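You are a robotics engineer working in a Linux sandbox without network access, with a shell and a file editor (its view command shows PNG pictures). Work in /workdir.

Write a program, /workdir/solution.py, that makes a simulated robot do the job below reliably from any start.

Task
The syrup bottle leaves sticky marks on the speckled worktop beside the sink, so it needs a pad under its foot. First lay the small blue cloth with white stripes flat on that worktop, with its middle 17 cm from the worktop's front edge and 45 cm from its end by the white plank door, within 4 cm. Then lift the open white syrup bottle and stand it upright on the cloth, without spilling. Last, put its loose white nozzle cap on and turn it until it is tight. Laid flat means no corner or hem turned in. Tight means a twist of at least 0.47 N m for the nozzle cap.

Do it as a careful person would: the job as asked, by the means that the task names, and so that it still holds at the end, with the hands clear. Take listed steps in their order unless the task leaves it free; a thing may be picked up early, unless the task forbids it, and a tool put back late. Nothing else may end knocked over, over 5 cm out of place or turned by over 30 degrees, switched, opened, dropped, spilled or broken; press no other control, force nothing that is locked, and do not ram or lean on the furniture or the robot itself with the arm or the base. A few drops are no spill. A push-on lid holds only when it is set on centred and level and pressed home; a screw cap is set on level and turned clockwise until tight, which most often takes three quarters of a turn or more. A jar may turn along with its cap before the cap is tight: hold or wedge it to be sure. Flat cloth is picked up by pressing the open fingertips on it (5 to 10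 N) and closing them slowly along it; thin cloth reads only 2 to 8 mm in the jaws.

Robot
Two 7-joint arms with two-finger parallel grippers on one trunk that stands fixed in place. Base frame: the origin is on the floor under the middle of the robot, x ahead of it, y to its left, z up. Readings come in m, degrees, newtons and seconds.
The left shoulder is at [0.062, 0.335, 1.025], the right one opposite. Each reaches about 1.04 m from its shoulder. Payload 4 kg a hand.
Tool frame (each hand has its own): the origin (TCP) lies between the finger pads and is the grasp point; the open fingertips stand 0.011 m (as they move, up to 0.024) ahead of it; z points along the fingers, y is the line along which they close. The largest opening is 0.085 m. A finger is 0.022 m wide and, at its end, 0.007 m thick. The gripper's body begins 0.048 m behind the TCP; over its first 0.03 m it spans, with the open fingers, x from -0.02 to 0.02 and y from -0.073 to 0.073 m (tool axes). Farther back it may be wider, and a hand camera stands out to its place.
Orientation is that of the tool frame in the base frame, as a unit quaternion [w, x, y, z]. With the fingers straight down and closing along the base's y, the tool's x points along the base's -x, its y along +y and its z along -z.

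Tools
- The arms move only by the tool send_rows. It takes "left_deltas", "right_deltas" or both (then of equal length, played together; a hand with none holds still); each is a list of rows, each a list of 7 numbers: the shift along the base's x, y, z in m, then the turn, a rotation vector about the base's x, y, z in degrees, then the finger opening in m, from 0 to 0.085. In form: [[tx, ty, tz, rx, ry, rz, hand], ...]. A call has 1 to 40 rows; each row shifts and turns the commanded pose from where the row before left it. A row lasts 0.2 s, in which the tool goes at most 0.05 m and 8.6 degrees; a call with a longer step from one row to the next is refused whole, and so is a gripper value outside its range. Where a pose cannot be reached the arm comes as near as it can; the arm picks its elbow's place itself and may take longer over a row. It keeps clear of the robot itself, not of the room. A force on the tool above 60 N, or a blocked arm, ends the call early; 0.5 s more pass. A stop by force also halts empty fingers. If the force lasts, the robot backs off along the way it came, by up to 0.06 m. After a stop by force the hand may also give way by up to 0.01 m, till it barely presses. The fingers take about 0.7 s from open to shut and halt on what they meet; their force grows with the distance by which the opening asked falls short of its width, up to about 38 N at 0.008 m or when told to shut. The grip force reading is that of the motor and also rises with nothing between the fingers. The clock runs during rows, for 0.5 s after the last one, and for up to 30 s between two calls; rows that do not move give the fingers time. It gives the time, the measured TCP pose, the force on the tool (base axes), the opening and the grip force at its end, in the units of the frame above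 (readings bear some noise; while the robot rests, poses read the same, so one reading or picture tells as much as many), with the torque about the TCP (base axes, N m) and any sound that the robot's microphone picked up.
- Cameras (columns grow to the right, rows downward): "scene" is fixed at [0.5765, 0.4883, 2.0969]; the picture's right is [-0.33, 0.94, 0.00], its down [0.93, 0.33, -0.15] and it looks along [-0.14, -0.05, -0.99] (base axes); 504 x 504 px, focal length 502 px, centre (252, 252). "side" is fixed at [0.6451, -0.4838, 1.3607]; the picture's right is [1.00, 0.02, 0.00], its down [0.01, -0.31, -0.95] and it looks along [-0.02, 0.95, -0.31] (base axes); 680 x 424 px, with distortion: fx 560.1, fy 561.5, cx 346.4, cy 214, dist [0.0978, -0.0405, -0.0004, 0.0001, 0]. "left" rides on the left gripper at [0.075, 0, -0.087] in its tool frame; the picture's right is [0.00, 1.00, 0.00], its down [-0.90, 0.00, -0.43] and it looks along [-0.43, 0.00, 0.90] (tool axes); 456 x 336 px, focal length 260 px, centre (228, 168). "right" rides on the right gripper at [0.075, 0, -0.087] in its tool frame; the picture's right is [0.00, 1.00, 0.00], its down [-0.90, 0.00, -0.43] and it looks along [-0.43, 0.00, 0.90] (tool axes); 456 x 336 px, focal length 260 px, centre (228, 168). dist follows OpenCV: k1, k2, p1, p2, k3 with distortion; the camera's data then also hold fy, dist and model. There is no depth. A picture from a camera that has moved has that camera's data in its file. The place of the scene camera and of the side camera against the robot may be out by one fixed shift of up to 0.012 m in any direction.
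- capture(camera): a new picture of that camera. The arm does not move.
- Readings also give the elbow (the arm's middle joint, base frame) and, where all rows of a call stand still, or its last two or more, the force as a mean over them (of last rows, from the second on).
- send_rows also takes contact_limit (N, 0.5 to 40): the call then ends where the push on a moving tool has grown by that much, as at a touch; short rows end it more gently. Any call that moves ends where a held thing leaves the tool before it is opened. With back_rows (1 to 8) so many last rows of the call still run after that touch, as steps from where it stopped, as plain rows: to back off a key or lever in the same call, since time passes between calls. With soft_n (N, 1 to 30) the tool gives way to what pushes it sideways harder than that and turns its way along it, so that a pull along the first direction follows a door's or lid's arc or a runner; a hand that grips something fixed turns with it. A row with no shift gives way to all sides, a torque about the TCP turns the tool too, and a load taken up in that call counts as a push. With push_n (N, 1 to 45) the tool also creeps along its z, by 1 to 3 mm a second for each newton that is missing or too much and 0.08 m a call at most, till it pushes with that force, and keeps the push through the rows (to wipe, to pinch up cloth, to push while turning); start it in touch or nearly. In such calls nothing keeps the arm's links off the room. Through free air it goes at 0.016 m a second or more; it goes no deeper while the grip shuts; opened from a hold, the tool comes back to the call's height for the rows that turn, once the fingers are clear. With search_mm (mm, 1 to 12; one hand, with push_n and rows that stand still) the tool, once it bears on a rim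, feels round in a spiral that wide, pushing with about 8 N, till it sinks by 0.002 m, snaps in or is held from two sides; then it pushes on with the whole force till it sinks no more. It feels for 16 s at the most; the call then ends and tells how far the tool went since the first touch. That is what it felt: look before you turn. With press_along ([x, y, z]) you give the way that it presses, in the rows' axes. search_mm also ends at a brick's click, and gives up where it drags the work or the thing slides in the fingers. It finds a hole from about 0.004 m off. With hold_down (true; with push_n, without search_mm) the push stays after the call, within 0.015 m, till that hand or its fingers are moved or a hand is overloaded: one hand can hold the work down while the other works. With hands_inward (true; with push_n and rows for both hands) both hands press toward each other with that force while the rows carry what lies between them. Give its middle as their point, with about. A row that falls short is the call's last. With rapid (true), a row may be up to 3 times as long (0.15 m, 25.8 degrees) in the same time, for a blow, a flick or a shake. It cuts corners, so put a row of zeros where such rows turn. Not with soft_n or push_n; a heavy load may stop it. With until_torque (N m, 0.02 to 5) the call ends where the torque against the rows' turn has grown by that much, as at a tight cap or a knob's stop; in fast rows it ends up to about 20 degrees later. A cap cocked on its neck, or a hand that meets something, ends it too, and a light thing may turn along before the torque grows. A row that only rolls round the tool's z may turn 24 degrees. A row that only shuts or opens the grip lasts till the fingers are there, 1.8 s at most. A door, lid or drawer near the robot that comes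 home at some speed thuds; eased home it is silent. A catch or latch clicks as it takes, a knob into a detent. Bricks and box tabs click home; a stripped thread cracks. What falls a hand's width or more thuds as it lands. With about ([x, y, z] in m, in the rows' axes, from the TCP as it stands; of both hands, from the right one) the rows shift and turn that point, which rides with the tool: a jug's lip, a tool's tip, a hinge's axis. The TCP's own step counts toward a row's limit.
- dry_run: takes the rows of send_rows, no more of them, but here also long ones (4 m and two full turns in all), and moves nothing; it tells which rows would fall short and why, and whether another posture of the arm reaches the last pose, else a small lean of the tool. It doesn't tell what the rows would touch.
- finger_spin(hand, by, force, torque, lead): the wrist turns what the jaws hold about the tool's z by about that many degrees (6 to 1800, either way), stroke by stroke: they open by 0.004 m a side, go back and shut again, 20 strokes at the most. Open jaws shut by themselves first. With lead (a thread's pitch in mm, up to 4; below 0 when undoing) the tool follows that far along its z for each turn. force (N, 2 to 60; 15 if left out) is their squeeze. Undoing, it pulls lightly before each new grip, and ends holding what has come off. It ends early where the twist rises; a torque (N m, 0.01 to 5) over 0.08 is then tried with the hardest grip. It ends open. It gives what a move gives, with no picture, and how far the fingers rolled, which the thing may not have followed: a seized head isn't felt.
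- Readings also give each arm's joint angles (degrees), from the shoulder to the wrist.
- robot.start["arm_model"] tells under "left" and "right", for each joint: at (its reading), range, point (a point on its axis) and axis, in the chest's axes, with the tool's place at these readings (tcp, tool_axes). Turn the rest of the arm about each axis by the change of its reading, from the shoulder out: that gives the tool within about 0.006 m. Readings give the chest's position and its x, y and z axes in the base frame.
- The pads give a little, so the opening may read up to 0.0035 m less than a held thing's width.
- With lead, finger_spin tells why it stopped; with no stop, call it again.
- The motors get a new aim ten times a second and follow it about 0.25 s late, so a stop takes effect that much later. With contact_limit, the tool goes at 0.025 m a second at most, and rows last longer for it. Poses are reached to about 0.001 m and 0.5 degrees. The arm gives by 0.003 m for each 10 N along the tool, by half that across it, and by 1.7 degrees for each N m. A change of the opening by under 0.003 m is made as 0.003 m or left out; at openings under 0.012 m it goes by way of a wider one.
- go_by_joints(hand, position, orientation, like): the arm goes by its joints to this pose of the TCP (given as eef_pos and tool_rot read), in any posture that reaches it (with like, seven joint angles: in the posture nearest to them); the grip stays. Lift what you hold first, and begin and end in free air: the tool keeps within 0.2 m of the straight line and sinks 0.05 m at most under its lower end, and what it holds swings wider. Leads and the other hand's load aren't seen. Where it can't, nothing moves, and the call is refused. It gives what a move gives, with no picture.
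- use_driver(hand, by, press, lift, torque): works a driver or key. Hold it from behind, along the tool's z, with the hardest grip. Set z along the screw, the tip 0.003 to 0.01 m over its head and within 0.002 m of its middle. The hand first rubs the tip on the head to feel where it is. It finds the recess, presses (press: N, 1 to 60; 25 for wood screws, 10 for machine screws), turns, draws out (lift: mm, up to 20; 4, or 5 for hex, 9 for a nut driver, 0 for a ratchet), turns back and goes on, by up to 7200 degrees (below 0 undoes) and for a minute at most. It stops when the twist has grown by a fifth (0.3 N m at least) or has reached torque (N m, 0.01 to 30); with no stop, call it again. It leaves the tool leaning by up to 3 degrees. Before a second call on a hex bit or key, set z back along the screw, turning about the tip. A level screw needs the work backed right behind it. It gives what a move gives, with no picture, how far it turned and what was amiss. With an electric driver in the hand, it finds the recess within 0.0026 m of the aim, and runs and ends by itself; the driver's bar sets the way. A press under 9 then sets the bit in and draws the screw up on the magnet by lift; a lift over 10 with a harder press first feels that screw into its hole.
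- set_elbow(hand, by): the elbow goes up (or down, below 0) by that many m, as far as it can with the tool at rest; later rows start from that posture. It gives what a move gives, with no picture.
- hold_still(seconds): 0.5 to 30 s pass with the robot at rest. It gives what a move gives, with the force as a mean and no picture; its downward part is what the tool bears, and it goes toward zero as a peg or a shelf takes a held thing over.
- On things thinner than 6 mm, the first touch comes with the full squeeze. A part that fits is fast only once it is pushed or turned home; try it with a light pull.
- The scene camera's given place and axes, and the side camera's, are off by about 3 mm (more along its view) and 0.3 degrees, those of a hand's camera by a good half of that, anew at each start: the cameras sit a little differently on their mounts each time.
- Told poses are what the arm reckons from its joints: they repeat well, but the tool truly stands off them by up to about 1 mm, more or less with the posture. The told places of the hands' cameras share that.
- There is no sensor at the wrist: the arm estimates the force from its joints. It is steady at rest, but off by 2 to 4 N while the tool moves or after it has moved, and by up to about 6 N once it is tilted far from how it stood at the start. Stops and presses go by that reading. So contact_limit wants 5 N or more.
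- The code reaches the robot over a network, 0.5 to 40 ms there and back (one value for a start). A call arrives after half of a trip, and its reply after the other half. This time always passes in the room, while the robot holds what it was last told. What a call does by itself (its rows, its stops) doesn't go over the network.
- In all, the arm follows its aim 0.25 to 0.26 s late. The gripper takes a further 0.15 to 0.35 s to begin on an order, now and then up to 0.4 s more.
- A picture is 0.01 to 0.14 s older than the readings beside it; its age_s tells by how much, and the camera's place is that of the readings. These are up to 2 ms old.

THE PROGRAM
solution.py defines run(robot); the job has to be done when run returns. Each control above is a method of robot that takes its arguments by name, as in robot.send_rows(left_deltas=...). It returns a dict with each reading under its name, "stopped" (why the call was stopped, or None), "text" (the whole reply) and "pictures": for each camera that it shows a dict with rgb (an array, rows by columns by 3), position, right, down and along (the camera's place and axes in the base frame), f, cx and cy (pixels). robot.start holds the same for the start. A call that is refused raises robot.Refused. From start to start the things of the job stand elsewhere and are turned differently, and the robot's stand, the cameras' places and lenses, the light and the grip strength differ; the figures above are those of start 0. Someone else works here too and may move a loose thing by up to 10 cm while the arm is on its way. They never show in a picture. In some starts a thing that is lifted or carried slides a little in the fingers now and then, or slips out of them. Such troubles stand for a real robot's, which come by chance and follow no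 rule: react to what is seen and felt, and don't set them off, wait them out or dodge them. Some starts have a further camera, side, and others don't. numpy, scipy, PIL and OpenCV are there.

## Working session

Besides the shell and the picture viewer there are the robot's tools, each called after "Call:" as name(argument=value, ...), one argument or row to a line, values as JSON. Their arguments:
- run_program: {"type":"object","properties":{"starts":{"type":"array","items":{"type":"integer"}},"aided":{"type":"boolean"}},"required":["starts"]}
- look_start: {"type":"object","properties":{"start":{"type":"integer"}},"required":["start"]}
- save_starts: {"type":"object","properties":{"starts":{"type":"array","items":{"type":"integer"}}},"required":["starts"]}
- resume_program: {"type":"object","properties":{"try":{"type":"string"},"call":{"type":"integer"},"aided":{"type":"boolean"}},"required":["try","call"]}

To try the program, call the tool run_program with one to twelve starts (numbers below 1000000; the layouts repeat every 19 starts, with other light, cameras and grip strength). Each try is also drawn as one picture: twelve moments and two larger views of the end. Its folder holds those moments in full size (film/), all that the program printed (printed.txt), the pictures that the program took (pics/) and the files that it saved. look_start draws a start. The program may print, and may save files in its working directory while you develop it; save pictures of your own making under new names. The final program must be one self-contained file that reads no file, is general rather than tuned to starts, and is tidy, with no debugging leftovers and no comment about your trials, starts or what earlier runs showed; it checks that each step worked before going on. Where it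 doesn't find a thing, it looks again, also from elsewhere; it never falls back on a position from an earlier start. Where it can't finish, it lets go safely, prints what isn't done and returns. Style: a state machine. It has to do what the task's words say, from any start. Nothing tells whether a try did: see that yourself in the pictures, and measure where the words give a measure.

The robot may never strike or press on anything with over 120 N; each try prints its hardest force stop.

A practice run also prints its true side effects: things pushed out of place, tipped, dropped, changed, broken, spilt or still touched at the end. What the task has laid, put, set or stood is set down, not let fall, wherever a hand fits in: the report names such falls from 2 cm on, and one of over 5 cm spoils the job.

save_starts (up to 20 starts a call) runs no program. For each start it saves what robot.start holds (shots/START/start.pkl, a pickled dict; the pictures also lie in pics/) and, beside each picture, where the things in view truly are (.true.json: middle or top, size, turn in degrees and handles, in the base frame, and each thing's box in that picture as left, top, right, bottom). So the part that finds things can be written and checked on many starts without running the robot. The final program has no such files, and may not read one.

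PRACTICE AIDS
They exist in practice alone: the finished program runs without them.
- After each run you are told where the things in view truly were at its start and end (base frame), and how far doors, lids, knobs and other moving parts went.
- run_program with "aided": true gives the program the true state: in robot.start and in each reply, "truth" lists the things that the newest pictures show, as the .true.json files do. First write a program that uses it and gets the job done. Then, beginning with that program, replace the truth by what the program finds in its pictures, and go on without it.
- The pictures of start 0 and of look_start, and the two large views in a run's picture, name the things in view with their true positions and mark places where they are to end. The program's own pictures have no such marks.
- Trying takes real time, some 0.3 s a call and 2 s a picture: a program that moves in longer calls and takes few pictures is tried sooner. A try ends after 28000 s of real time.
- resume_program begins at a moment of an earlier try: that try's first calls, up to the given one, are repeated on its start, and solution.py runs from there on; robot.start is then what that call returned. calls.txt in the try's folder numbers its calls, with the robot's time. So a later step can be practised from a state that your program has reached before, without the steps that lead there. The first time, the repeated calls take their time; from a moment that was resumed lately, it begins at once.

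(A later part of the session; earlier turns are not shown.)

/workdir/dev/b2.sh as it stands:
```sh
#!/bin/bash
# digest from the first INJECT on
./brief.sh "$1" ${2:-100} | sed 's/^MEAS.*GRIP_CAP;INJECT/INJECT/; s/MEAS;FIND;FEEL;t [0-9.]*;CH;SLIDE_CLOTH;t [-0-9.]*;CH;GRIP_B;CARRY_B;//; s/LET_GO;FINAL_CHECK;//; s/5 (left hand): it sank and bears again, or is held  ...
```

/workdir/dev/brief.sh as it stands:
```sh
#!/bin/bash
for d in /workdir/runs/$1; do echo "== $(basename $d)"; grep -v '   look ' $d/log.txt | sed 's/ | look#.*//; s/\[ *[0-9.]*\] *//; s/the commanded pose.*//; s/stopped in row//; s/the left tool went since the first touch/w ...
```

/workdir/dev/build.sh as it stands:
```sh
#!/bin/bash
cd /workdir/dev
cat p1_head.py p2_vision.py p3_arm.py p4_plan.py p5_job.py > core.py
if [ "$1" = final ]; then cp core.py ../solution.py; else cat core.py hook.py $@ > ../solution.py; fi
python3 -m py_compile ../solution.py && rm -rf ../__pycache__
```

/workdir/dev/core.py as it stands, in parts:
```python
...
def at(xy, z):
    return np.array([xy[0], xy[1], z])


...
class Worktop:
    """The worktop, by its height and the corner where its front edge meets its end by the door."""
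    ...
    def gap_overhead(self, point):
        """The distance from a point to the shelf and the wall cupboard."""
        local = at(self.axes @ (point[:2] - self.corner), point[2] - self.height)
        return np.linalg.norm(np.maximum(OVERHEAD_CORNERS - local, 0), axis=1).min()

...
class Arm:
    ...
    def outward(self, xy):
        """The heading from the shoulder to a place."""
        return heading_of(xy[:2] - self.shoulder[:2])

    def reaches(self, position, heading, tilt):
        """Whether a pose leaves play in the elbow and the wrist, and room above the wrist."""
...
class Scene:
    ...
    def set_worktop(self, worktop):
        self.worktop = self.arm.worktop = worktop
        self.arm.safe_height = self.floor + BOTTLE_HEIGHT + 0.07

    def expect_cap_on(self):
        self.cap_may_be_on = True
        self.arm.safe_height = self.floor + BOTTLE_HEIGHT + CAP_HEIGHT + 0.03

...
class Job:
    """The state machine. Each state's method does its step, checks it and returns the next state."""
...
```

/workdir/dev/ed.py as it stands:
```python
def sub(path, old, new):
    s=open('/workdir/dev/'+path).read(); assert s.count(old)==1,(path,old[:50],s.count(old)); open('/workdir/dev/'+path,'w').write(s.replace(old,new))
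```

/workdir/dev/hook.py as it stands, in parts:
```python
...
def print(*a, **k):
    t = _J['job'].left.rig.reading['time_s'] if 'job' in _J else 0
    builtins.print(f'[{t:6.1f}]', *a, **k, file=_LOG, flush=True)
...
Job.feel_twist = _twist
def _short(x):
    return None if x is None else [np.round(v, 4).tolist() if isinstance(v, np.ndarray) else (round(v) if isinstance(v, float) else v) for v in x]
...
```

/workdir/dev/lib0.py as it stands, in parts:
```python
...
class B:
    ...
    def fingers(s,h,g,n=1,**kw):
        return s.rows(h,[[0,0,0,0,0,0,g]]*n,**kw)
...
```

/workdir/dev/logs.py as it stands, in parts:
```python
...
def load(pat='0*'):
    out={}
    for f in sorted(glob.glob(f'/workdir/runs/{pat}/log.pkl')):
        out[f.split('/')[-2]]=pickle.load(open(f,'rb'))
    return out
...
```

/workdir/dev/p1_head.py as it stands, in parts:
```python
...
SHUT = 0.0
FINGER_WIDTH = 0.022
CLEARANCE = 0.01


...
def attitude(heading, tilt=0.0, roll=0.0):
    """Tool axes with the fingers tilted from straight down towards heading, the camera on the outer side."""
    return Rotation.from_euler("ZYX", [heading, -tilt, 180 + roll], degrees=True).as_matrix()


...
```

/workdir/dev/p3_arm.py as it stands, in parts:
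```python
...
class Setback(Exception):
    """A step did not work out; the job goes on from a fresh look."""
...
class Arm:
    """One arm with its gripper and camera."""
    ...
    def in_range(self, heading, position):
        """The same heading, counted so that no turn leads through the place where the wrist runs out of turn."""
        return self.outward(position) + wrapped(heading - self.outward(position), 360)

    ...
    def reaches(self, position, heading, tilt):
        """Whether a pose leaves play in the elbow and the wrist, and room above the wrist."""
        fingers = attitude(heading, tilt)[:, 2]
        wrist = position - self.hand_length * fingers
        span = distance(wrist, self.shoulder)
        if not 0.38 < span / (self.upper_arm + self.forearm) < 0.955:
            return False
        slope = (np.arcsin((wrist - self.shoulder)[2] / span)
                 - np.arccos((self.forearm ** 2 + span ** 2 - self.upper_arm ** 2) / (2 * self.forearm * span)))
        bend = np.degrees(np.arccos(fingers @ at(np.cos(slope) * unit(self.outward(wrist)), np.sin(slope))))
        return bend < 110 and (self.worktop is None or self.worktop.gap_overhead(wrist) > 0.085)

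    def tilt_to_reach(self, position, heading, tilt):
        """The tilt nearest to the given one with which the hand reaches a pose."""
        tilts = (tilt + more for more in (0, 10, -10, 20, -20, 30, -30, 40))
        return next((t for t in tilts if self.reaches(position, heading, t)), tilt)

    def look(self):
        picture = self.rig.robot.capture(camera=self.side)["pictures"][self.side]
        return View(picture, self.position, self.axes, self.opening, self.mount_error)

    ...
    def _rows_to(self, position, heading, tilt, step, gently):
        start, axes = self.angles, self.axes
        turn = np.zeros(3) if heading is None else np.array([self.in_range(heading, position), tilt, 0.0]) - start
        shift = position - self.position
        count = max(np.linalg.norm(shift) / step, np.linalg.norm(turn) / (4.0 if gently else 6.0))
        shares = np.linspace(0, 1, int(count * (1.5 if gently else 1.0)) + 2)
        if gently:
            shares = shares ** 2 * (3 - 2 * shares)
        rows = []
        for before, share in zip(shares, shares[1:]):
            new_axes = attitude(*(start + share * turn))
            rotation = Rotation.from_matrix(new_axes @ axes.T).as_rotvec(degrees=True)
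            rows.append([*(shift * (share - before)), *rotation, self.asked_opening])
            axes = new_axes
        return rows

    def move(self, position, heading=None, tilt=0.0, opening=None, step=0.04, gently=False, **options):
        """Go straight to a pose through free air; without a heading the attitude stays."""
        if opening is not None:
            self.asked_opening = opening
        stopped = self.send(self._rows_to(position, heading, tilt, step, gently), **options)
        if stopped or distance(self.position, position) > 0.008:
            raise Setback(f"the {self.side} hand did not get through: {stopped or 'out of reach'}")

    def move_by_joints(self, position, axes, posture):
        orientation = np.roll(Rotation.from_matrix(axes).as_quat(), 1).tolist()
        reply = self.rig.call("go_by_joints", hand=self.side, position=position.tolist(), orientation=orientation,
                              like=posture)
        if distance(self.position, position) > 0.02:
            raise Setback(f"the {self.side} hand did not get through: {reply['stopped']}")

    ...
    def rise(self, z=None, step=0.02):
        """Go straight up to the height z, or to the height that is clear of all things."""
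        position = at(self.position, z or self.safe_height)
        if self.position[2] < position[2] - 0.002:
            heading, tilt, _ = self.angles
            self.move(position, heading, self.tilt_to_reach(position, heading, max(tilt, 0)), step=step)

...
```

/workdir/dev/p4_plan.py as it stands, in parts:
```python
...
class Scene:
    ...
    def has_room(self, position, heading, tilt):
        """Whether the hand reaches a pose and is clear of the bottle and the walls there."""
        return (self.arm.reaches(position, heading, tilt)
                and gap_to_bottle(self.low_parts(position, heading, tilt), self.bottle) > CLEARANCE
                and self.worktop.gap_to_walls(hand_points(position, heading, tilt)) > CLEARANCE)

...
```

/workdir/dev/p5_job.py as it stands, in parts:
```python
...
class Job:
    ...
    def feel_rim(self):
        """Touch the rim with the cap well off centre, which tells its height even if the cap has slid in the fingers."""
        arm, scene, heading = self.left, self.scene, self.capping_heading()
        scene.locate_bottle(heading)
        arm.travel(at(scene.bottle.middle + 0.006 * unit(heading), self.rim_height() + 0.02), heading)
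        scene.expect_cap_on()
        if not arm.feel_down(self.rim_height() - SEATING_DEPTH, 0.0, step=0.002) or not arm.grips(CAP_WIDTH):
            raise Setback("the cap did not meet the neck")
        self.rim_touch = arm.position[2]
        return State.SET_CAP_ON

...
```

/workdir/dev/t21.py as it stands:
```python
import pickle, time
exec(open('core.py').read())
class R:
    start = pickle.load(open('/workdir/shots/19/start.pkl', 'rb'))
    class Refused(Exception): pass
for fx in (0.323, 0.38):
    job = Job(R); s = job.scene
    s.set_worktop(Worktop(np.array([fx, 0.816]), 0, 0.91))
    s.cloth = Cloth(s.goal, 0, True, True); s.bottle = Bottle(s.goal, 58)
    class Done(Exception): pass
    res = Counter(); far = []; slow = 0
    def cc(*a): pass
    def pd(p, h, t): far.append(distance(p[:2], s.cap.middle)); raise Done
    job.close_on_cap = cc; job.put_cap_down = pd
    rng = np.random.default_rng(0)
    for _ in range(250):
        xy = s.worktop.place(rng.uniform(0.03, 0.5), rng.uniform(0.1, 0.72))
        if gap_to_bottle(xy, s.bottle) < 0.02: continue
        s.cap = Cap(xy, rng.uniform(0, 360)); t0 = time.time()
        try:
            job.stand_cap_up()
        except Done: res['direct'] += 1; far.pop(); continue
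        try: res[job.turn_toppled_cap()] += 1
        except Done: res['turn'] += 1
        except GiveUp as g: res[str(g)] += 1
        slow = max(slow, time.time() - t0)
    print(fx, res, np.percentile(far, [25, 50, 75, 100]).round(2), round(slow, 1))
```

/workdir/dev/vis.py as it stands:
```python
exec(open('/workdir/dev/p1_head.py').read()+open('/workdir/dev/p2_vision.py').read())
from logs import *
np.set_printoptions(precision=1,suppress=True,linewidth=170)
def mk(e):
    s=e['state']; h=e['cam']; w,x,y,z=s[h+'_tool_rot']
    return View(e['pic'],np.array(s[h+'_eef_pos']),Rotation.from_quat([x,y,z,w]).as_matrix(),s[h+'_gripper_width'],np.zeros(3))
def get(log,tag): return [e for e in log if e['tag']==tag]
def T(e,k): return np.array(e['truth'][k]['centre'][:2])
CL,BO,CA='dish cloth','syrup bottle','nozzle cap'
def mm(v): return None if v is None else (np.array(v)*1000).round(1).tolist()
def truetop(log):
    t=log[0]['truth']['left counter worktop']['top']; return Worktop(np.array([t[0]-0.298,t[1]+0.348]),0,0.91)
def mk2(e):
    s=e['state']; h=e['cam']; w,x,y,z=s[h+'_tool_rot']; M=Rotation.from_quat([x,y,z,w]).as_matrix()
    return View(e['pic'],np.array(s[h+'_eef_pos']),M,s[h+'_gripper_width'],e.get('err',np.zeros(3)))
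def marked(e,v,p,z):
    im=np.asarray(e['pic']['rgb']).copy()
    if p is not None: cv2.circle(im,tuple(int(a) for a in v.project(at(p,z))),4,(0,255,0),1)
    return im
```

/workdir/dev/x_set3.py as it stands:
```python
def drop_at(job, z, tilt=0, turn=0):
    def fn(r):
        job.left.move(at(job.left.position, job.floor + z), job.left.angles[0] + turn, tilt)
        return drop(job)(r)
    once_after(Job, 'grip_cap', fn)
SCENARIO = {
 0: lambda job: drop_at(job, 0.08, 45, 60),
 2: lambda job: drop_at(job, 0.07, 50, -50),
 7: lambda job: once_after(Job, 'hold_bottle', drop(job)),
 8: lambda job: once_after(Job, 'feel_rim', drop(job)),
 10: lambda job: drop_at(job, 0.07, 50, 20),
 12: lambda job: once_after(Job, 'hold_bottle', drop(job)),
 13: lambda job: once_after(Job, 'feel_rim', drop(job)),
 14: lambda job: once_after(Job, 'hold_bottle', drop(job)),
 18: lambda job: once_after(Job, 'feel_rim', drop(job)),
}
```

```bash
cd /workdir/dev && ./b2.sh '035*' 100 1300
```

```text
== 035_start2
INJECT after grip_cap;GRIP_CAP: injected slip;RECOVER;FIND;CH;STAND;t -1.7;FIND;CH;CHECK_B;GRIP_CAP;HOLD_B;FEEL_RIM;t 10.0;SET_CAP_ON;t -13.2;TIGHTEN; [322.0, 4, rose];twist 0.69 in 9;The job is done.;
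== 035_start21
INJECT after grip_cap;GRIP_CAP: injected slip;RECOVER;FIND;CH;STAND;TURN;CLEAR_B;GRIP_B;CARRY_B;t -1.6;FIND;CH;STAND;t -1.0;FIND;CH;CLEAR_CAP;t -0.1;FIND;CH;GRIP_B;CARRY_B;t -0.2;CHECK_B;GRIP_CAP;HOLD_B;FEEL_RIM;t 12.4;SET_CAP_ON;t -12.9;TIGHTEN; [328.0, 4, rose];twist 0.69 in 3;The job is done.;
== 035_start26
t -1.1;CHECK_B;GRIP_CAP;HOLD_B;INJECT after hold_bottle; [heard: thud, thud];HOLD_B: injected slip;RECOVER;FIND;CH;STAND;TURN;TURN: the cap moved;RECOVER;FIND;CH;STAND;TURN;t 0.6;FIND;CH;STAND;t -2.0;FIND;CH;CHECK_B;GRIP_CAP;HOLD_B;FEEL_RIM;t 12.5;SET_CAP_ON;t -13.0;TIGHTEN; [350.0, 5, rose];twist 0.73 in 2;The job is done.;
== 035_start27
t -0.2;CHECK_B;GRIP_CAP;HOLD_B;FEEL_RIM;t 13.0;INJECT after feel_rim; [heard: thud];FEEL_RIM: injected slip;RECOVER;FIND;CH;STAND;TURN;CLEAR_B;GRIP_B;CARRY_B;t -1.5;FIND;CH;STAND;TURN;t -0.6;FIND;CH;STAND;t -2.4;FIND;CH;GRIP_B;CARRY_B;t -0.7;CHECK_B;GRIP_CAP;HOLD_B;FEEL_RIM;t 14.2;SET_CAP_ON;t -13.1;TIGHTEN; [322.0, 4, rose];twist 0.69 in 7;The job is done.;
== 035_start31
t 0.4;CHECK_B;GRIP_CAP;HOLD_B;INJECT after hold_bottle; [heard: thud];HOLD_B: injected slip;RECOVER;FIND;CH;STAND;TURN;t 0.9;FIND;CH;STAND;t -2.0;FIND;CH;CHECK_B;GRIP_CAP;HOLD_B;FEEL_RIM;t 13.0;SET_CAP_ON;t -12.9;TIGHTEN; [322.0, 4, rose];twist 0.65 in 2;The job is done.;
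== 035_start32
t 0.0;CHECK_B;GRIP_CAP;HOLD_B;FEEL_RIM;t 13.4;INJECT after feel_rim; [heard: thud];FEEL_RIM: injected slip;RECOVER;FIND;CH;STAND;TURN;CLEAR_B;GRIP_B;CARRY_B;t -0.3;FIND;CH;STAND;TURN;t -1.1;FIND;CH;STAND;TURN;t 0.1;FIND;CH;STAND;!joints [24, 51, 0, 36, 58, 116, -103];t -2.6;FIND;CH;GRIP_B;CARRY_B;t 0.2;CHECK_B;GRIP_CAP;HOLD_B;FEEL_RIM;t 13.4;SET_CAP_ON;t -12.9;TIGHTEN; [332.0, 4, rose];twist 0.76 in 2;The job is done.;
== 035_start33
t -0.3;CHECK_B;GRIP_CAP;HOLD_B;INJECT after hold_bottle; [heard: thud];HOLD_B: injected slip;RECOVER;FIND;CH;STAND;TURN;t 0.2;FIND;CH;STAND;t -2.3;FIND;CH;CHECK_B;GRIP_CAP;HOLD_B;FEEL_RIM;t 13.1;SET_CAP_ON;t -0.2; TIGHTEN; [333.0, 5, rose];twist 0.75 in 2;The job is done.;
== 035_start37
t -0.4;CHECK_B;GRIP_CAP;HOLD_B;FEEL_RIM;t 12.9;INJECT after feel_rim;FEEL_RIM: injected slip;RECOVER;FIND;CH;STAND;TURN;CLEAR_B;GRIP_B;CARRY_B;t -1.7;FIND;CH;STAND;TURN;t -0.4;FIND;CH;STAND;t -2.5;FIND;CH;GRIP_B;CARRY_B;t 0.4;CHECK_B;GRIP_CAP;HOLD_B;FEEL_RIM;t 12.9;SET_CAP_ON;t -13.1;TIGHTEN; [350.0, 5, rose];twist 0.85 in 2;The job is done.;
== 035_start8
t -0.4;CHECK_B;GRIP_CAP;HOLD_B;FEEL_RIM;t 13.7;INJECT after feel_rim; [heard: thud, thud];FEEL_RIM: injected slip;RECOVER;FIND;CH;STAND;TURN;t -0.7; [the left forearm leant on something, up to 36 N, stops so far: 1,  2 (left hand): the arm was bloc;!joints [17, 46, -11, 35, 52, 114, -100];! go_by_joints [the left forearm leant on something, up to 34 N, stops so far: 2, stopped (left hand;FIND; [the left forearm leant on something, up to 6 N, stops so far: 2]; [stops so far: 2]; [stops so far: 2]; [stops so far: 2];CH; [stops so far: 2]; [stops so far: 2];STAND; [stops so far: 2]; [stops so far: 2]; [stops so far: 2]; [stops so far: 2]; [stops so far: 2]; [stops so far: 2]; [stops so far: 2];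 [stops so far: 2]; [stops so far: 2];t -2.6; [stops so far: 2]; [stops so far: 2];!joints [-8, 44, -29, 26, 21, 113, -91]; [stops so far: 2];FIND; [stops so far: 2]; [stops so far: 2]; [stops so far: 2];CH; [stops so far: 2]; [stops so far: 2];CHECK_B; [stops so far: 2]; [stops so far: 2];GRIP_CAP; [stops so far: 2]; [stops so far: 2]; [stops so far: 2]; [stops so far: 2]; [stops so far: 2]; [stops so far: 2]; [stops so far: 2]; [stops so far: 2]; [stops so far: 2]; [stops so far: 2];HOLD_B; [stops so far: 2]; [stops so far: 2]; [stops so far: 2];! go_by_joints [stops so far: 2]; [stops so fa
```

```bash
cd /workdir/runs; sed -n '/INJECT/,$p' 035_start8/log.txt | grep -v "send_rows \['stops so far" | cut -c1-330 | head -30; cat 035_start8/printed.txt | head
```

```text
[ 129.2] INJECT after feel_rim
[ 131.1]    ! send_rows ['heard: thud, thud']
[ 132.4] FEEL_RIM: injected slip
[ 132.4] RECOVER | look# 24 cloth [[0.497, 0.4202], 90, True, True] bottle [[0.497, 0.4215], 58, False] cap [[0.4808, 0.2608], None] floor 0.9105 w 0.0
[ 149.8] FIND_THINGS | look# 24 cloth [[0.497, 0.4202], 90, True, True] bottle [[0.497, 0.4215], 58, False] cap [[0.4808, 0.2608], None] floor 0.9105 w 0.0853
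[ 151.2]    look 24 {'cloth': ([0.497, 0.422, 0.911], None, None), 'bottle': ([0.498, 0.421, 0.984], 59.0, 0), 'cap': ([0.586, 0.384, 0.923], 140.0, 109)}
[ 153.6]    look 25 {'cloth': ([0.497, 0.422, 0.911], None, None), 'bottle': ([0.498, 0.421, 0.984], 59.0, 0), 'cap': ([0.586, 0.384, 0.923], 140.0, 109)}
[ 159.1]    look 26 {'cloth': ([0.497, 0.422, 0.911], None, None), 'bottle': ([0.498, 0.421, 0.984], 59.0, 0), 'cap': ([0.586, 0.384, 0.923], 140.0, 109)}
[ 162.9]    look 27 {'cloth': ([0.497, 0.422, 0.911], None, None), 'bottle': ([0.498, 0.421, 0.984], 59.0, 0), 'cap': ([0.586, 0.384, 0.923], 140.0, 109)}
[ 164.4]    look 28 {'cloth': ([0.497, 0.422, 0.911], None, None), 'bottle': ([0.498, 0.421, 0.984], 59.0, 0), 'cap': ([0.586, 0.384, 0.923], 140.0, 109)}
[ 167.2]    look 29 {'cloth': ([0.497, 0.422, 0.911], None, None), 'bottle': ([0.498, 0.421, 0.984], 59.0, 0), 'cap': ([0.586, 0.384, 0.923], 140.0, 109)}
[ 167.2] CHOOSE_STEP | look# 30 cloth [[0.497, 0.4202], 90, True, True] bottle [[0.4982, 0.4211], 61, False] cap [[0.584, 0.404], 97] floor 0.9105 w 0.0853
[ 169.8]    look 30 {'cloth': ([0.497, 0.422, 0.911], None, None), 'bottle': ([0.498, 0.421, 0.984], 59.0, 0), 'cap': ([0.586, 0.384, 0.923], 140.0, 109)}
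[ 169.8] STAND_CAP_UP | look# 31 cloth [[0.4985, 0.4217], 0, True, True] bottle [[0.4982, 0.4211], 61, False] cap [[0.584, 0.404], 97] floor 0.9105 w 0.0853
[ 169.8] TURN_TOPPLED_CAP | look# 31 cloth [[0.4985, 0.4217], 0, True, True] bottle [[0.4982, 0.4211], 61, False] cap [[0.584, 0.404], 97] floor 0.9105 w 0.0853
[ 175.2]    look 31 {'cloth': ([0.497, 0.422, 0.911], None, None), 'bottle': ([0.498, 0.421, 0.984], 59.0, 0), 'cap': ([0.586, 0.384, 0.923], 140.0, 109)}
[ 177.3]    look 32 {'cloth': ([0.497, 0.422, 0.911], None, None), 'bottle': ([0.498, 0.421, 0.984], 59.0, 0), 'cap': ([0.586, 0.384, 0.923], 140.0, 109)}
[ 185.8]    touch True -0.7
[ 192.1]    ! send_rows ['the left forearm leant on something, up to 36 N', 'stops so far: 1', 'stopped in row 2 (left hand): the arm was blocked; the commanded pose is now the measured one']
[ 192.1]    !joints [17, 46, -11, 35, 52, 114, -100]
[ 194.0]    ! go_by_joints ['the left forearm leant on something, up to 34 N', 'stops so far: 2', 'stopped (left hand): the arm was blocked (forearm on something outside); the commanded pose is now the measure']
[ 194.0]    look joints go_by_joints [16.0, 45.0, -9.0, 35.0, 47.0, 113.0, -89.0]
[ 194.0] FIND_THINGS | look# 33 cloth [[0.4985, 0.4217], 0, True, True] bottle [[0.4982, 0.4211], 61, False] cap [[0.6278, 0.3332], None] floor 0.9105 w 0.085
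[ 195.2]    ! send_rows ['the left forearm leant on something, up to 6 N', 'stops so far: 2']
[ 198.3]    look 33 {'cloth': ([0.497, 0.422, 0.911], None, None), 'bottle': ([0.498, 0.421, 0.984], 59.0, 0), 'cap': ([0.629, 0.319, 0.923], 145.0, 109)}
[ 200.8]    look 34 {'cloth': ([0.497, 0.422, 0.911], None, None), 'bottle': ([0.498, 0.421, 0.984], 59.0, 0), 'cap': ([0.629, 0.319, 0.923], 145.0, 109)}
[ 200.8] CHOOSE_STEP | look# 35 cloth [[0.4985, 0.4217], 0, True, True] bottle [[0.4982, 0.4215], 60, False] cap [[0.6308, 0.3392], 86] floor 0.9105 w 0.085
[ 203.7]    look 35 {'cloth': ([0.497, 0.422, 0.911], None, None), 'bottle': ([0.498, 0.421, 0.984], 59.0, 0), 'cap': ([0.629, 0.319, 0.923], 145.0, 109)}
[ 203.7] STAND_CAP_UP | look# 36 cloth [[0.4985, 0.4218], 90, True, True] bottle [[0.4982, 0.4215], 60, False] cap [[0.6308, 0.3392], 86] floor 0.9105 w 0.085
[ 208.8]    look 36 {'cloth': ([0.497, 0.422, 0.911], None, None), 'bottle': ([0.498, 0.421, 0.984], 59.0, 0), 'cap': ([0.629, 0.319, 0.923], 145.0, 109)}
```

View /workdir/runs/035_start8/film.png

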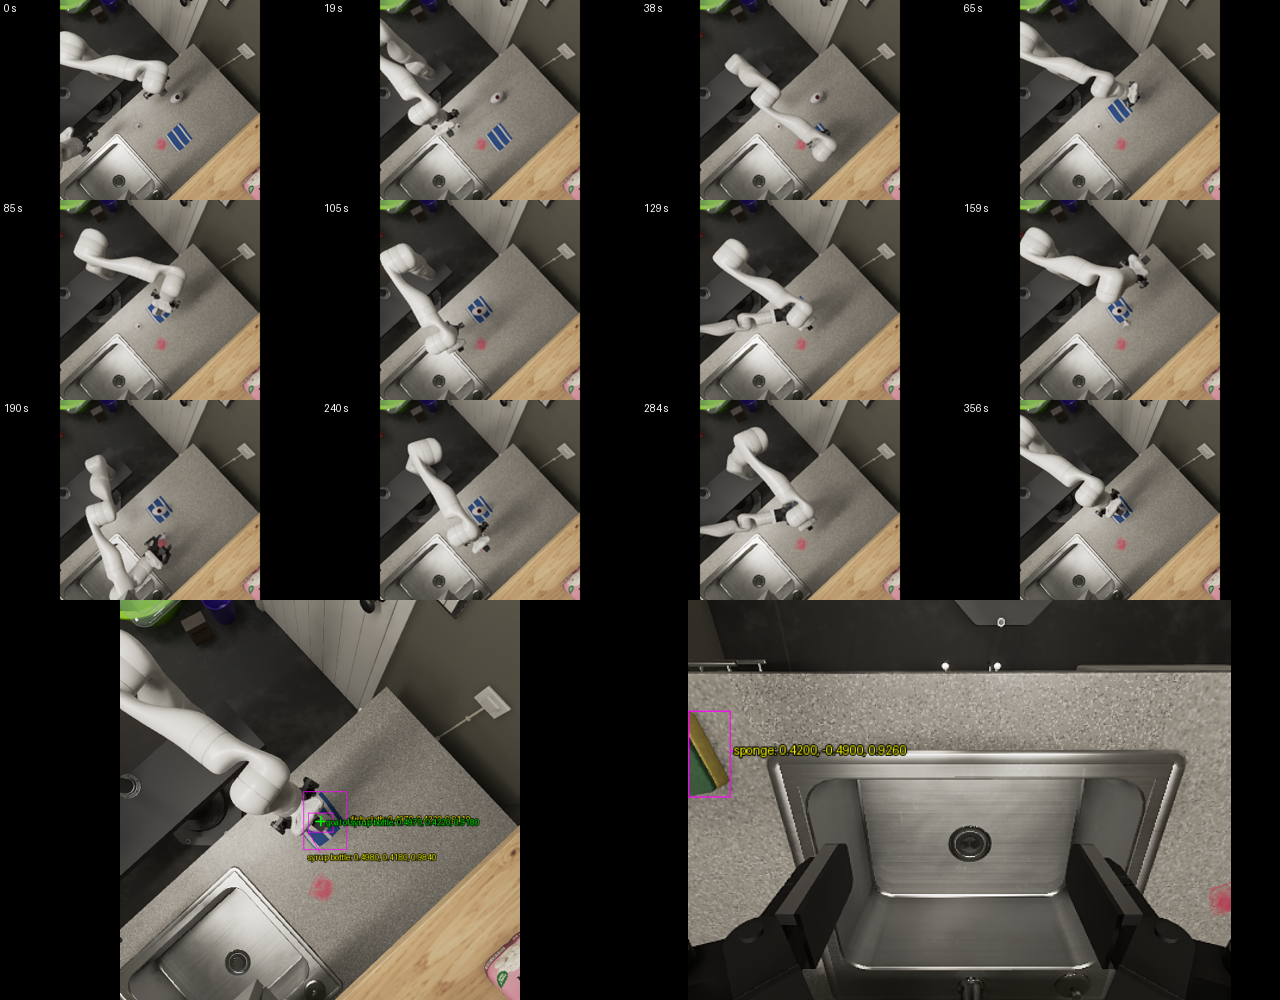

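```bash
cd /workdir/dev && cat > t23.py <<'EOF'
import pickle
exec(open('core.py').read())
np.set_printoptions(precision=3, suppress=True)
class R:
    start = pickle.load(open('/workdir/shots/19/start.pkl', 'rb'))
    class Refused(Exception): pass
m = R.start['arm_model']['left']
def fk(q):
    P = np.array(m['point'] + [m['tcp']], float); A = np.array(m['axis'], float); T = np.array(m['tool_axes'], float)
    for j in range(7):
        r = Rotation.from_rotvec(A[j] * (q[j] - m['at'][j]), degrees=True)
        P[j+1:] = P[j] + r.apply(P[j+1:] - P[j]); A[j+1:] = r.apply(A[j+1:]) if j < 6 else A[j+1:]; T = r.apply(T)
    return P + R.start['chest position'], T
job = Job(R); s = job.scene; arm = job.left
s.set_worktop(Worktop(np.array([0.328, 0.868]), 0, 0.91)); s.expect_cap_on()
print('hand', arm.hand_length, arm.upper_arm, arm.forearm)
for q in ([17, 46, -11, 35, 52, 114, -100], [16, 45, -9, 35, 47, 113, -89]):
    P, T = fk(q); print('wrist', P[5], 'tcp', P[7], 'elbow', P[3], 'fingers', T[2], 'tilt', np.degrees(np.arccos(-T[2][2])), 'gap', s.worktop.gap_overhead(P[5]), s.worktop.axes @ (P[5,:2] - s.worktop.corner), P[5,2] - 0.91)
for z in (0.03, 0.236, 0.286):
    print(z, [t for t in range(-40, 90, 10) if arm.reaches(np.array([0.628, 0.333, 0.91 + z]), 90, t)])
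EOF
python3 t23.py; grep -n "OVERHEAD" -r /workdir/dev/t20.py; cat t20.py
```

```text
hand 0.30950008077543373 0.42071088647668725 0.31443285451746295
wrist [0.632 0.118 1.37 ] tcp [0.627 0.334 1.149] elbow [0.35  0.247 1.318] fingers [-0.017  0.699 -0.715] tilt 44.35731674795412 gap 0.049685823960640474 [0.304 0.75 ] 0.46031417603935953
wrist [0.633 0.135 1.38 ] tcp [0.625 0.337 1.145] elbow [0.347 0.253 1.323] fingers [-0.025  0.652 -0.758] tilt 40.704376996654695 gap 0.04017823568401069 [0.305 0.733] 0.4698217643159893
0.03 [-40, -30, -20, -10, 0, 10, 20, 30, 40, 50, 60, 70, 80]
0.236 []
0.286 []
from vis import *
import json
rays=[]; ims=[]
for n in range(19):
    s=pickle.load(open(f'/workdir/shots/{n}/start.pkl','rb')); p=s['pictures']['scene']
    tr=json.load(open(f'/workdir/shots/{n}/pics/000_scene.true.json')); tr=tr if isinstance(tr,list) else tr['things']
    top=[x for x in tr if x['name']=='left counter worktop']
    print(n,np.round(p['position'],2).tolist(),top and top[0]['top'],'side' in s['pictures'] and np.round(s['pictures']['side']['position'],2).tolist())
    ims.append(np.asarray(p['rgb']))
sheet(ims[:12],4,scale=0.62)
```

```bash
cd /workdir/dev && cat > t24.py <<'EOF'
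import pickle
exec(open('core.py').read())
class R:
    start = pickle.load(open('/workdir/shots/19/start.pkl', 'rb'))
    class Refused(Exception): pass
job = Job(R); s = job.scene; arm = job.left
s.set_worktop(Worktop(np.array([0.328, 0.868]), 0, 0.91))
for xy in ([0.55,0.33],[0.6,0.33],[0.65,0.33],[0.7,0.33],[0.75,0.33],[0.8,0.33],[0.65,0.2],[0.65,0.6]):
    xy = np.array(xy); o = arm.outward(xy)
    print(xy, *(f'{z} ' + ''.join('#' if any(arm.reaches(at(xy, 0.91 + z), o + d, t) for t in range(0, 71, 10)) else '.' for d in range(-180, 181, 15)) for z in (0.03, 0.12, 0.185, 0.216, 0.286)))
EOF
python3 t24.py; grep -n "tilt_to_reach\|\.rise(\|\.travel(\|safe_height" p*.py
```

```text
[0.55 0.33] 0.03 ######################### 0.12 ######################### 0.185 ######################### 0.216 ######################### 0.286 .......###########.......
[0.6  0.33] 0.03 ######################### 0.12 ######################### 0.185 ######################### 0.216 ######################### 0.286 .......###########.......
[0.65 0.33] 0.03 ######################### 0.12 ######################### 0.185 ......#############...... 0.216 .......###########....... 0.286 .......###########.......
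[0.7  0.33] 0.03 ######################### 0.12 .......###########....... 0.185 .......###########....... 0.216 .......###########....... 0.286 .......###########.......
[0.75 0.33] 0.03 .......###########....... 0.12 .......###########....... 0.185 .......###########....... 0.216 ........#########........ 0.286 ........#########........
[0.8  0.33] 0.03 ........#########........ 0.12 ........#########........ 0.185 ........#########........ 0.216 ........#########........ 0.286 .........#######.........
[0.65 0.2 ] 0.03 ######################### 0.12 ######################### 0.185 ......#############...... 0.216 .......###########....... 0.286 .......###########.......
[0.65 0.6 ] 0.03 ######################### 0.12 .......###########....... 0.185 .......###########....... 0.216 .......###########....... 0.286 .......###########.......
p3_arm.py:36:        self.safe_height = self.position[2]
p3_arm.py:100:    def tilt_to_reach(self, position, heading, tilt):
p3_arm.py:156:        position = at(self.position, z or self.safe_height)
p3_arm.py:159:            self.move(position, heading, self.tilt_to_reach(position, heading, max(tilt, 0)), step=step)
p3_arm.py:166:        position = at(self.position, self.safe_height + 0.05)
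p3_arm.py:168:            self.rise(position[2])
p3_arm.py:169:        if self.position[2] > self.safe_height - 0.01:
p3_arm.py:171:            axes = attitude(heading, self.tilt_to_reach(position, heading, 0))
p3_arm.py:178:            self.rise()
p3_arm.py:179:            if position[2] < self.safe_height - 0.002:
p3_arm.py:180:                above = at(position, self.safe_height)
p3_arm.py:181:                self.move(above, heading, self.tilt_to_reach(above, heading, tilt), opening)
p3_arm.py:221:        self.rise()
p4_plan.py:83:        self.arm.safe_height = self.floor + BOTTLE_HEIGHT + 0.07
p4_plan.py:87:        self.arm.safe_height = self.floor + BOTTLE_HEIGHT + CAP_HEIGHT + 0.03
p4_plan.py:92:        self.arm.rise()
p4_plan.py:109:        self.arm.travel(*self.pose_to_look_down(xy, height, heading))
p4_plan.py:258:                tilt = self.arm.tilt_to_reach(at(touch, self.floor + 0.1), heading, 0)
p5_job.py:110:        arm.travel(contact + [0, 0, 0.03], heading, 0, AJAR)
p5_job.py:163:            arm.travel(contact + [0, 0, height], heading, tilt, AJAR)
p5_job.py:171:        arm.rise(contact[2] + 0.03, step=0.01)
p5_job.py:207:        arm.travel(grip + [0, 0, 0.05], heading, tilt, AJAR)
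p5_job.py:257:        arm.travel(grip + [0, 0, 0.06], heading, tilt, AJAR)
p5_job.py:273:        poses = ((grip, heading, arm.tilt_to_reach(grip, heading, 0)) for heading in headings)
p5_job.py:288:        arm.rise(above[2])
p5_job.py:292:            arm.travel(above, heading, tilt)
p5_job.py:347:        arm.travel(at(scene.bottle.middle + 0.006 * unit(heading), self.rim_height() + 0.02), heading)
p5_job.py:381:        arm.travel(at(scene.bottle.middle, self.rim_height() - sunk), self.capping_heading())
p5_job.py:519:            arm.rise()
```

```bash
cd /workdir/dev && python3 - <<'EOF'
from ed import sub
sub('p3_arm.py', '''        return bend < 110 and (self.worktop is None or self.worktop.gap_overhead(wrist) > 0.085)
''', '''        return bend < 110 and self.headroom(position, fingers) > 3 * CLEARANCE

    def headroom(self, position, fingers):
        """The gap between the wrist and what hangs over the worktop."""
        wrist = position - self.hand_length * fingers
        return np.inf if self.worktop is None else self.worktop.gap_overhead(wrist) - WRIST_RADIUS
''')
sub('p1_head.py', 'FINGER_WIDTH = 0.022\n', 'FINGER_WIDTH = 0.022\nWRIST_RADIUS = 0.055\n')
sub('p3_arm.py', '''    def look(self):''', '''    def can_rise_from(self, position, heading):
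        above = at(position, self.safe_height)
        return self.reaches(above, heading, self.tilt_to_reach(above, heading, 20))

    def look(self):''')
sub('p3_arm.py', '''        rows = []
        for before, share in zip(shares, shares[1:]):
            new_axes = attitude(*(start + share * turn))
''', '''        rows, least_headroom = [], min(0.0, self.headroom(self.position, axes[:, 2]) - 0.002)
        for before, share in zip(shares, shares[1:]):
            new_axes = attitude(*(start + share * turn))
            if self.headroom(self.position + share * shift, new_axes[:, 2]) < least_headroom:
                raise Setback(f"the {self.side} wrist would meet the shelf or the cupboard")
''')
sub('p3_arm.py', '''        position = at(self.position, self.safe_height + 0.05)
        with suppress(Setback):
            self.rise(position[2])
        if self.position[2] > self.safe_height - 0.01:
            heading = self.outward(position)
            axes = attitude(heading, self.tilt_to_reach(position, heading, 0))
            with suppress(Setback):
                self.move_by_joints(position, axes, [-heading, 15, 0, 80, 0, 80, 0])
''', '''        if self.position[2] < self.safe_height - 0.01:
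            return
        position = at(self.position, self.safe_height + 0.05)
        heading = self.outward(position)
        tilt = self.tilt_to_reach(position, heading, 20)
        with suppress(Setback):
            self.move(position, heading, tilt)
        with suppress(Setback):
            self.move_by_joints(position, attitude(heading, tilt), [-heading, 15, 0, 80, 0, 60, 0])
''')
sub('p4_plan.py', '''        """Whether the hand reaches a pose and is clear of the bottle and the walls there."""
        return (self.arm.reaches(position, heading, tilt)
''', '''        """Whether the hand reaches a pose from above and is clear of the bottle and the walls there."""
        return (self.arm.reaches(position, heading, tilt) and self.arm.can_rise_from(position, heading)
''')
sub('p5_job.py', '''"""Touch the rim with the cap well off centre, which tells its height even if the cap has slid in the fingers."""''',
    '''"""Touch the rim with the cap well off centre, which tells its height even if the cap has slid in the jaws."""''')
sub('hook.py', '''def _short(x):''', '''_hr = Arm._rows_to
def _rows(self, position, heading, tilt, step, gently):
    if self.side == 'left':
        a = self.angles; e = a if heading is None else np.array([self.in_range(heading, position), tilt, 0.0])
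        g = min(self.headroom(self.position + k * (position - self.position), attitude(*(a + k * (e - a)))[:, 2]) for k in np.linspace(0, 1, 9))
        if g < 0.02: print('   !headroom', round(g, 3))
    return _hr(self, position, heading, tilt, step, gently)
Arm._rows_to = _rows
def _short(x):''')
EOF
sed -n '/def unwind/,/def travel/p' p3_arm.py; ./build.sh x_faults.py x_set3.py && python3 t21.py; awk 'length > 120 {print FILENAME": "FNR}' p*.py
```

```text
    def unwind(self):
        """Bring joints that have wound up back to the middle of their ranges, high above the things."""
        _, _, upper_arm_roll, _, forearm_roll, wrist_bend, _ = self._read("joint angles")
        if max(abs(upper_arm_roll), abs(forearm_roll)) < 50 and 0 < wrist_bend < 115:
            return
        if self.position[2] < self.safe_height - 0.01:
            return
        position = at(self.position, self.safe_height + 0.05)
        heading = self.outward(position)
        tilt = self.tilt_to_reach(position, heading, 20)
        with suppress(Setback):
            self.move(position, heading, tilt)
        with suppress(Setback):
            self.move_by_joints(position, attitude(heading, tilt), [-heading, 15, 0, 80, 0, 60, 0])

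    def travel(self, position, heading, tilt=0.0, opening=None):
0.323 Counter({'turn': 200, 'direct': 22, <State.CLEAR_BOTTLE: 16>: 14, 'the cap lies where the hand cannot take it': 5}) [0.04 0.09 0.14 0.26] 0.5
0.38 Counter({'turn': 196, 'direct': 16, 'the cap lies where the hand cannot take it': 15, <State.CLEAR_BOTTLE: 16>: 14}) [0.07 0.13 0.2  0.32] 0.6
```

```bash
cd /workdir/dev && python3 - <<'EOF'
from ed import sub
sub('p3_arm.py', '''        if max(abs(upper_arm_roll), abs(forearm_roll)) < 50 and 0 < wrist_bend < 115:
            return
        if self.position[2] < self.safe_height - 0.01:
            return
''', '''        wound_up = max(abs(upper_arm_roll), abs(forearm_roll)) > 50 or not 0 < wrist_bend < 115
        if not wound_up or self.position[2] < self.safe_height - 0.01:
            return
''')
EOF
./build.sh x_faults.py x_set3.py
```

```text
(no output)
```

Call:
run_program(
  starts=[8,46,51,56,38,45,52,50],
  aided=true,
)

```text
start 8: the program ran to its end; ended at 374 s after 227 calls; force stops 0; side effects: none; picture: runs/036_start8/film.png
truly, at the start (base frame, m): dish cloth middle [0.704, 0.397, 0.911], its own corners [[0.641, 0.465, 0.913], [0.639, 0.34, 0.912], [0.763, 0.331, 0.911], [0.766, 0.457, 0.912]], 100% lying open; left counter worktop top [0.638, 0.518, 0.91], turned -90.0 degrees; syrup bottle middle [0.51, 0.546, 0.983], turned 85.0 degrees; nozzle cap middle [0.48, 0.26, 0.94], turned 90.0 degrees
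truly, at the end (base frame, m): dish cloth middle [0.498, 0.422, 0.911], its own corners [[0.436, 0.49, 0.913], [0.433, 0.365, 0.912], [0.557, 0.356, 0.911], [0.56, 0.482, 0.912]], 100% lying open; left counter worktop top [0.638, 0.518, 0.91], turned -90.0 degrees; syrup bottle middle [0.5, 0.419, 0.984], turned 51.0 degrees; nozzle cap middle [0.5, 0.418, 1.07], turned 3.0 degrees; sponge middle [0.42, -0.49, 0.926]
truly, parts that move: second light switch rocker turns from -7 (shut) to 7 (open) degrees: 7 at the start, 7 to 7 on the way, 7 at the end; light switch rocker turns from -7 (shut) to 7 (open) degrees: 7 at the start, 7 to 7 on the way, 7 at the end

start 46: the program ran to its end; ended at 312 s after 276 calls; force stops 0; side effects: none; picture: runs/036_start46/film.png
truly, at the start (base frame, m): dish cloth middle [0.704, 0.397, 0.911], its own corners [[0.641, 0.465, 0.913], [0.639, 0.34, 0.912], [0.763, 0.331, 0.911], [0.766, 0.457, 0.912]], 100% lying open; left counter worktop top [0.638, 0.518, 0.91], turned -90.0 degrees; syrup bottle middle [0.51, 0.546, 0.983], turned 85.0 degrees; nozzle cap middle [0.48, 0.26, 0.94], turned 90.0 degrees
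truly, at the end (base frame, m): dish cloth middle [0.495, 0.421, 0.911], its own corners [[0.432, 0.489, 0.913], [0.429, 0.364, 0.912], [0.554, 0.355, 0.911], [0.557, 0.48, 0.912]], 100% lying open; left counter worktop top [0.638, 0.518, 0.91], turned -90.0 degrees; syrup bottle middle [0.495, 0.423, 0.984], turned 54.0 degrees; nozzle cap middle [0.657, 0.486, 0.923], turned -158.0 degrees; tap spout middle [0.8, -0.129, 1.182], turned to 0.0 degrees (shut 0.0, open 60.0); sponge middle [0.42, -0.49, 0.926]
truly, parts that move: tap spout turns from 0 (shut) to 60 (open) degrees: 0 at the start, 0 to 0 on the way, 0 at the end

start 51: the program ran to its end; ended at 390 s after 260 calls; force stops 0; side effects: none; picture: runs/036_start51/film.png
truly, at the start (base frame, m): dish cloth middle [0.703, 0.397, 0.911], its own corners [[0.641, 0.465, 0.913], [0.638, 0.34, 0.912], [0.763, 0.332, 0.911], [0.765, 0.457, 0.912]], 100% lying open; left counter worktop top [0.638, 0.518, 0.91], turned -90.0 degrees; syrup bottle middle [0.481, 0.534, 0.983], turned -43.0 degrees; nozzle cap middle [0.48, 0.26, 0.94], turned 90.0 degrees; tap spout middle [0.8, -0.129, 1.182], turned to 0.0 degrees (shut 0.0, open 60.0)
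truly, at the end (base frame, m): dish cloth middle [0.496, 0.422, 0.911], its own corners [[0.434, 0.489, 0.913], [0.431, 0.364, 0.912], [0.556, 0.356, 0.911], [0.558, 0.481, 0.912]], 100% lying open; left counter worktop top [0.638, 0.518, 0.91], turned -90.0 degrees; syrup bottle middle [0.497, 0.421, 0.984], turned -127.0 degrees; nozzle cap middle [0.497, 0.421, 1.07], turned 54.0 degrees; tap spout middle [0.8, -0.129, 1.182], turned to 0.0 degrees (shut 0.0, open 60.0); sponge middle [0.42, -0.49, 0.926]
truly, parts that move: tap spout turns from 0 (shut) to 60 (open) degrees: 0 at the start, 0 to 0 on the way, 0 at the end; second light switch rocker turns from -7 (shut) to 7 (open) degrees: 7 at the start, 7 to 7 on the way, 7 at the end; light switch rocker turns from -7 (shut) to 7 (open) degrees: 7 at the start, 7 to 7 on the way, 7 at the end; fridge switch rocker turns from -7 (shut) to 7 (open) degrees: 7 at the start, 7 to 7 on the way, 7 at the end

start 56: the program ran to its end; ended at 362 s after 224 calls; force stops 0; side effects: none; picture: runs/036_start56/film.png
truly, at the start (base frame, m): dish cloth middle [0.754, 0.447, 0.911], its own corners [[0.691, 0.515, 0.913], [0.689, 0.39, 0.912], [0.813, 0.381, 0.911], [0.816, 0.507, 0.912]], 100% lying open; left counter worktop top [0.688, 0.568, 0.91], turned -90.0 degrees; syrup bottle middle [0.587, 0.564, 0.983], turned -25.0 degrees; nozzle cap middle [0.53, 0.31, 0.94], turned 90.0 degrees
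truly, at the end (base frame, m): dish cloth middle [0.534, 0.458, 0.911], its own corners [[0.471, 0.525, 0.913], [0.47, 0.4, 0.912], [0.594, 0.393, 0.911], [0.595, 0.519, 0.912]], 100% lying open; left counter worktop top [0.688, 0.568, 0.91], turned -90.0 degrees; syrup bottle middle [0.535, 0.46, 0.984], turned 46.0 degrees; nozzle cap middle [0.535, 0.46, 1.07], turned -56.0 degrees; sponge middle [0.47, -0.44, 0.926]

start 38: the program ran to its end; ended at 169 s after 126 calls; force stops 0; side effects: none; picture: runs/036_start38/film.png
truly, at the start (base frame, m): dish cloth middle [0.754, 0.447, 0.911], its own corners [[0.691, 0.515, 0.913], [0.689, 0.39, 0.912], [0.813, 0.381, 0.911], [0.816, 0.507, 0.912]], 100% lying open; left counter worktop top [0.688, 0.568, 0.91], turned -90.0 degrees; syrup bottle middle [0.631, 0.625, 0.983], turned -29.0 degrees; nozzle cap middle [0.53, 0.31, 0.94], turned 90.0 degrees
truly, at the end (base frame, m): dish cloth middle [0.547, 0.473, 0.911], its own corners [[0.485, 0.541, 0.913], [0.482, 0.416, 0.912], [0.607, 0.408, 0.911], [0.609, 0.533, 0.912]], 100% lying open; left counter worktop top [0.688, 0.568, 0.91], turned -90.0 degrees; syrup bottle middle [0.548, 0.468, 0.984], turned 61.0 degrees; nozzle cap middle [0.472, 0.24, 0.923], turned 136.0 degrees; sponge middle [0.47, -0.44, 0.926]
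truly, parts that move: second light switch rocker turns from -7 (shut) to 7 (open) degrees: 7 at the start, 7 to 7 on the way, 7 at the end; light switch rocker turns from -7 (shut) to 7 (open) degrees: 7 at the start, 7 to 7 on the way, 7 at the end; fridge switch rocker turns from -7 (shut) to 7 (open) degrees: 7 at the start, 7 to 7 on the way, 7 at the end

start 45: the program ran to its end; ended at 353 s after 219 calls; force stops 0; side effects: none; picture: runs/036_start45/film.png
truly, at the start (base frame, m): dish cloth middle [0.753, 0.397, 0.911], its own corners [[0.691, 0.465, 0.913], [0.688, 0.34, 0.912], [0.813, 0.332, 0.911], [0.815, 0.457, 0.912]], 100% lying open; left counter worktop top [0.688, 0.518, 0.91], turned -90.0 degrees; syrup bottle middle [0.483, 0.594, 0.983], turned 46.0 degrees; nozzle cap middle [0.53, 0.26, 0.94], turned 90.0 degrees
truly, at the end (base frame, m): dish cloth middle [0.547, 0.416, 0.911], its own corners [[0.484, 0.484, 0.913], [0.482, 0.358, 0.912], [0.607, 0.351, 0.911], [0.609, 0.476, 0.912]], 100% lying open; left counter worktop top [0.688, 0.518, 0.91], turned -90.0 degrees; syrup bottle middle [0.547, 0.418, 0.984], turned 58.0 degrees; nozzle cap middle [0.547, 0.418, 1.07], turned -6.0 degrees; sponge middle [0.47, -0.49, 0.926]

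start 52: the program ran to its end; ended at 357 s after 225 calls; force stops 0; side effects: none; picture: runs/036_start52/film.png
truly, at the start (base frame, m): dish cloth middle [0.703, 0.347, 0.911], its own corners [[0.641, 0.415, 0.913], [0.639, 0.29, 0.912], [0.763, 0.282, 0.911], [0.765, 0.407, 0.912]], 100% lying open; left counter worktop top [0.638, 0.468, 0.91], turned -90.0 degrees; syrup bottle middle [0.653, 0.513, 0.983], turned -143.0 degrees; nozzle cap middle [0.48, 0.21, 0.94], turned 90.0 degrees; tap spout middle [0.8, -0.179, 1.182], turned to 0.0 degrees (shut 0.0, open 60.0)
truly, at the end (base frame, m): dish cloth middle [0.496, 0.37, 0.911], its own corners [[0.434, 0.437, 0.913], [0.431, 0.312, 0.912], [0.555, 0.303, 0.911], [0.558, 0.429, 0.912]], 100% lying open; left counter worktop top [0.638, 0.468, 0.91], turned -90.0 degrees; syrup bottle middle [0.498, 0.369, 0.984], turned -132.0 degrees; nozzle cap middle [0.498, 0.369, 1.07], turned 61.0 degrees; tap spout middle [0.8, -0.179, 1.182], turned to 0.0 degrees (shut 0.0, open 60.0)
truly, parts that move: tap spout turns from 0 (shut) to 60 (open) degrees: 0 at the start, 0 to 0 on the way, 0 at the end; second light switch rocker turns from -7 (shut) to 7 (open) degrees: 7 at the start, 7 to 7 on the way, 7 at the end; light switch rocker turns from -7 (shut) to 7 (open) degrees: 7 at the start, 7 to 7 on the way, 7 at the end; fridge switch rocker turns from -7 (shut) to 7 (open) degrees: 7 at the start, 7 to 7 on the way, 7 at the end

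start 50: the program ran to its end; ended at 383 s after 248 calls; force stops 0; side effects: none; picture: runs/036_start50/film.png
truly, at the start (base frame, m): dish cloth middle [0.703, 0.397, 0.911], its own corners [[0.641, 0.465, 0.913], [0.638, 0.34, 0.912], [0.763, 0.332, 0.911], [0.765, 0.457, 0.912]], 100% lying open; left counter worktop top [0.638, 0.518, 0.91], turned -90.0 degrees; syrup bottle middle [0.56, 0.611, 0.983], turned -149.0 degrees; nozzle cap middle [0.48, 0.26, 0.94], turned 90.0 degrees
truly, at the end (base frame, m): dish cloth middle [0.496, 0.422, 0.911], its own corners [[0.433, 0.489, 0.913], [0.431, 0.364, 0.912], [0.556, 0.356, 0.911], [0.558, 0.482, 0.912]], 100% lying open; left counter worktop top [0.638, 0.518, 0.91], turned -90.0 degrees; syrup bottle middle [0.495, 0.422, 0.984], turned -120.0 degrees; nozzle cap middle [0.495, 0.422, 1.07], turned 73.0 degrees; sponge middle [0.42, -0.49, 0.926]
truly, parts that move: second light switch rocker turns from -7 (shut) to 7 (open) degrees: 7 at the start, 7 to 7 on the way, 7 at the end; light switch rocker turns from -7 (shut) to 7 (open) degrees: 7 at the start, 7 to 7 on the way, 7 at the end; fridge switch rocker turns from -7 (shut) to 7 (open) degrees: 7 at the start, 7 to 7 on the way, 7 at the end
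```

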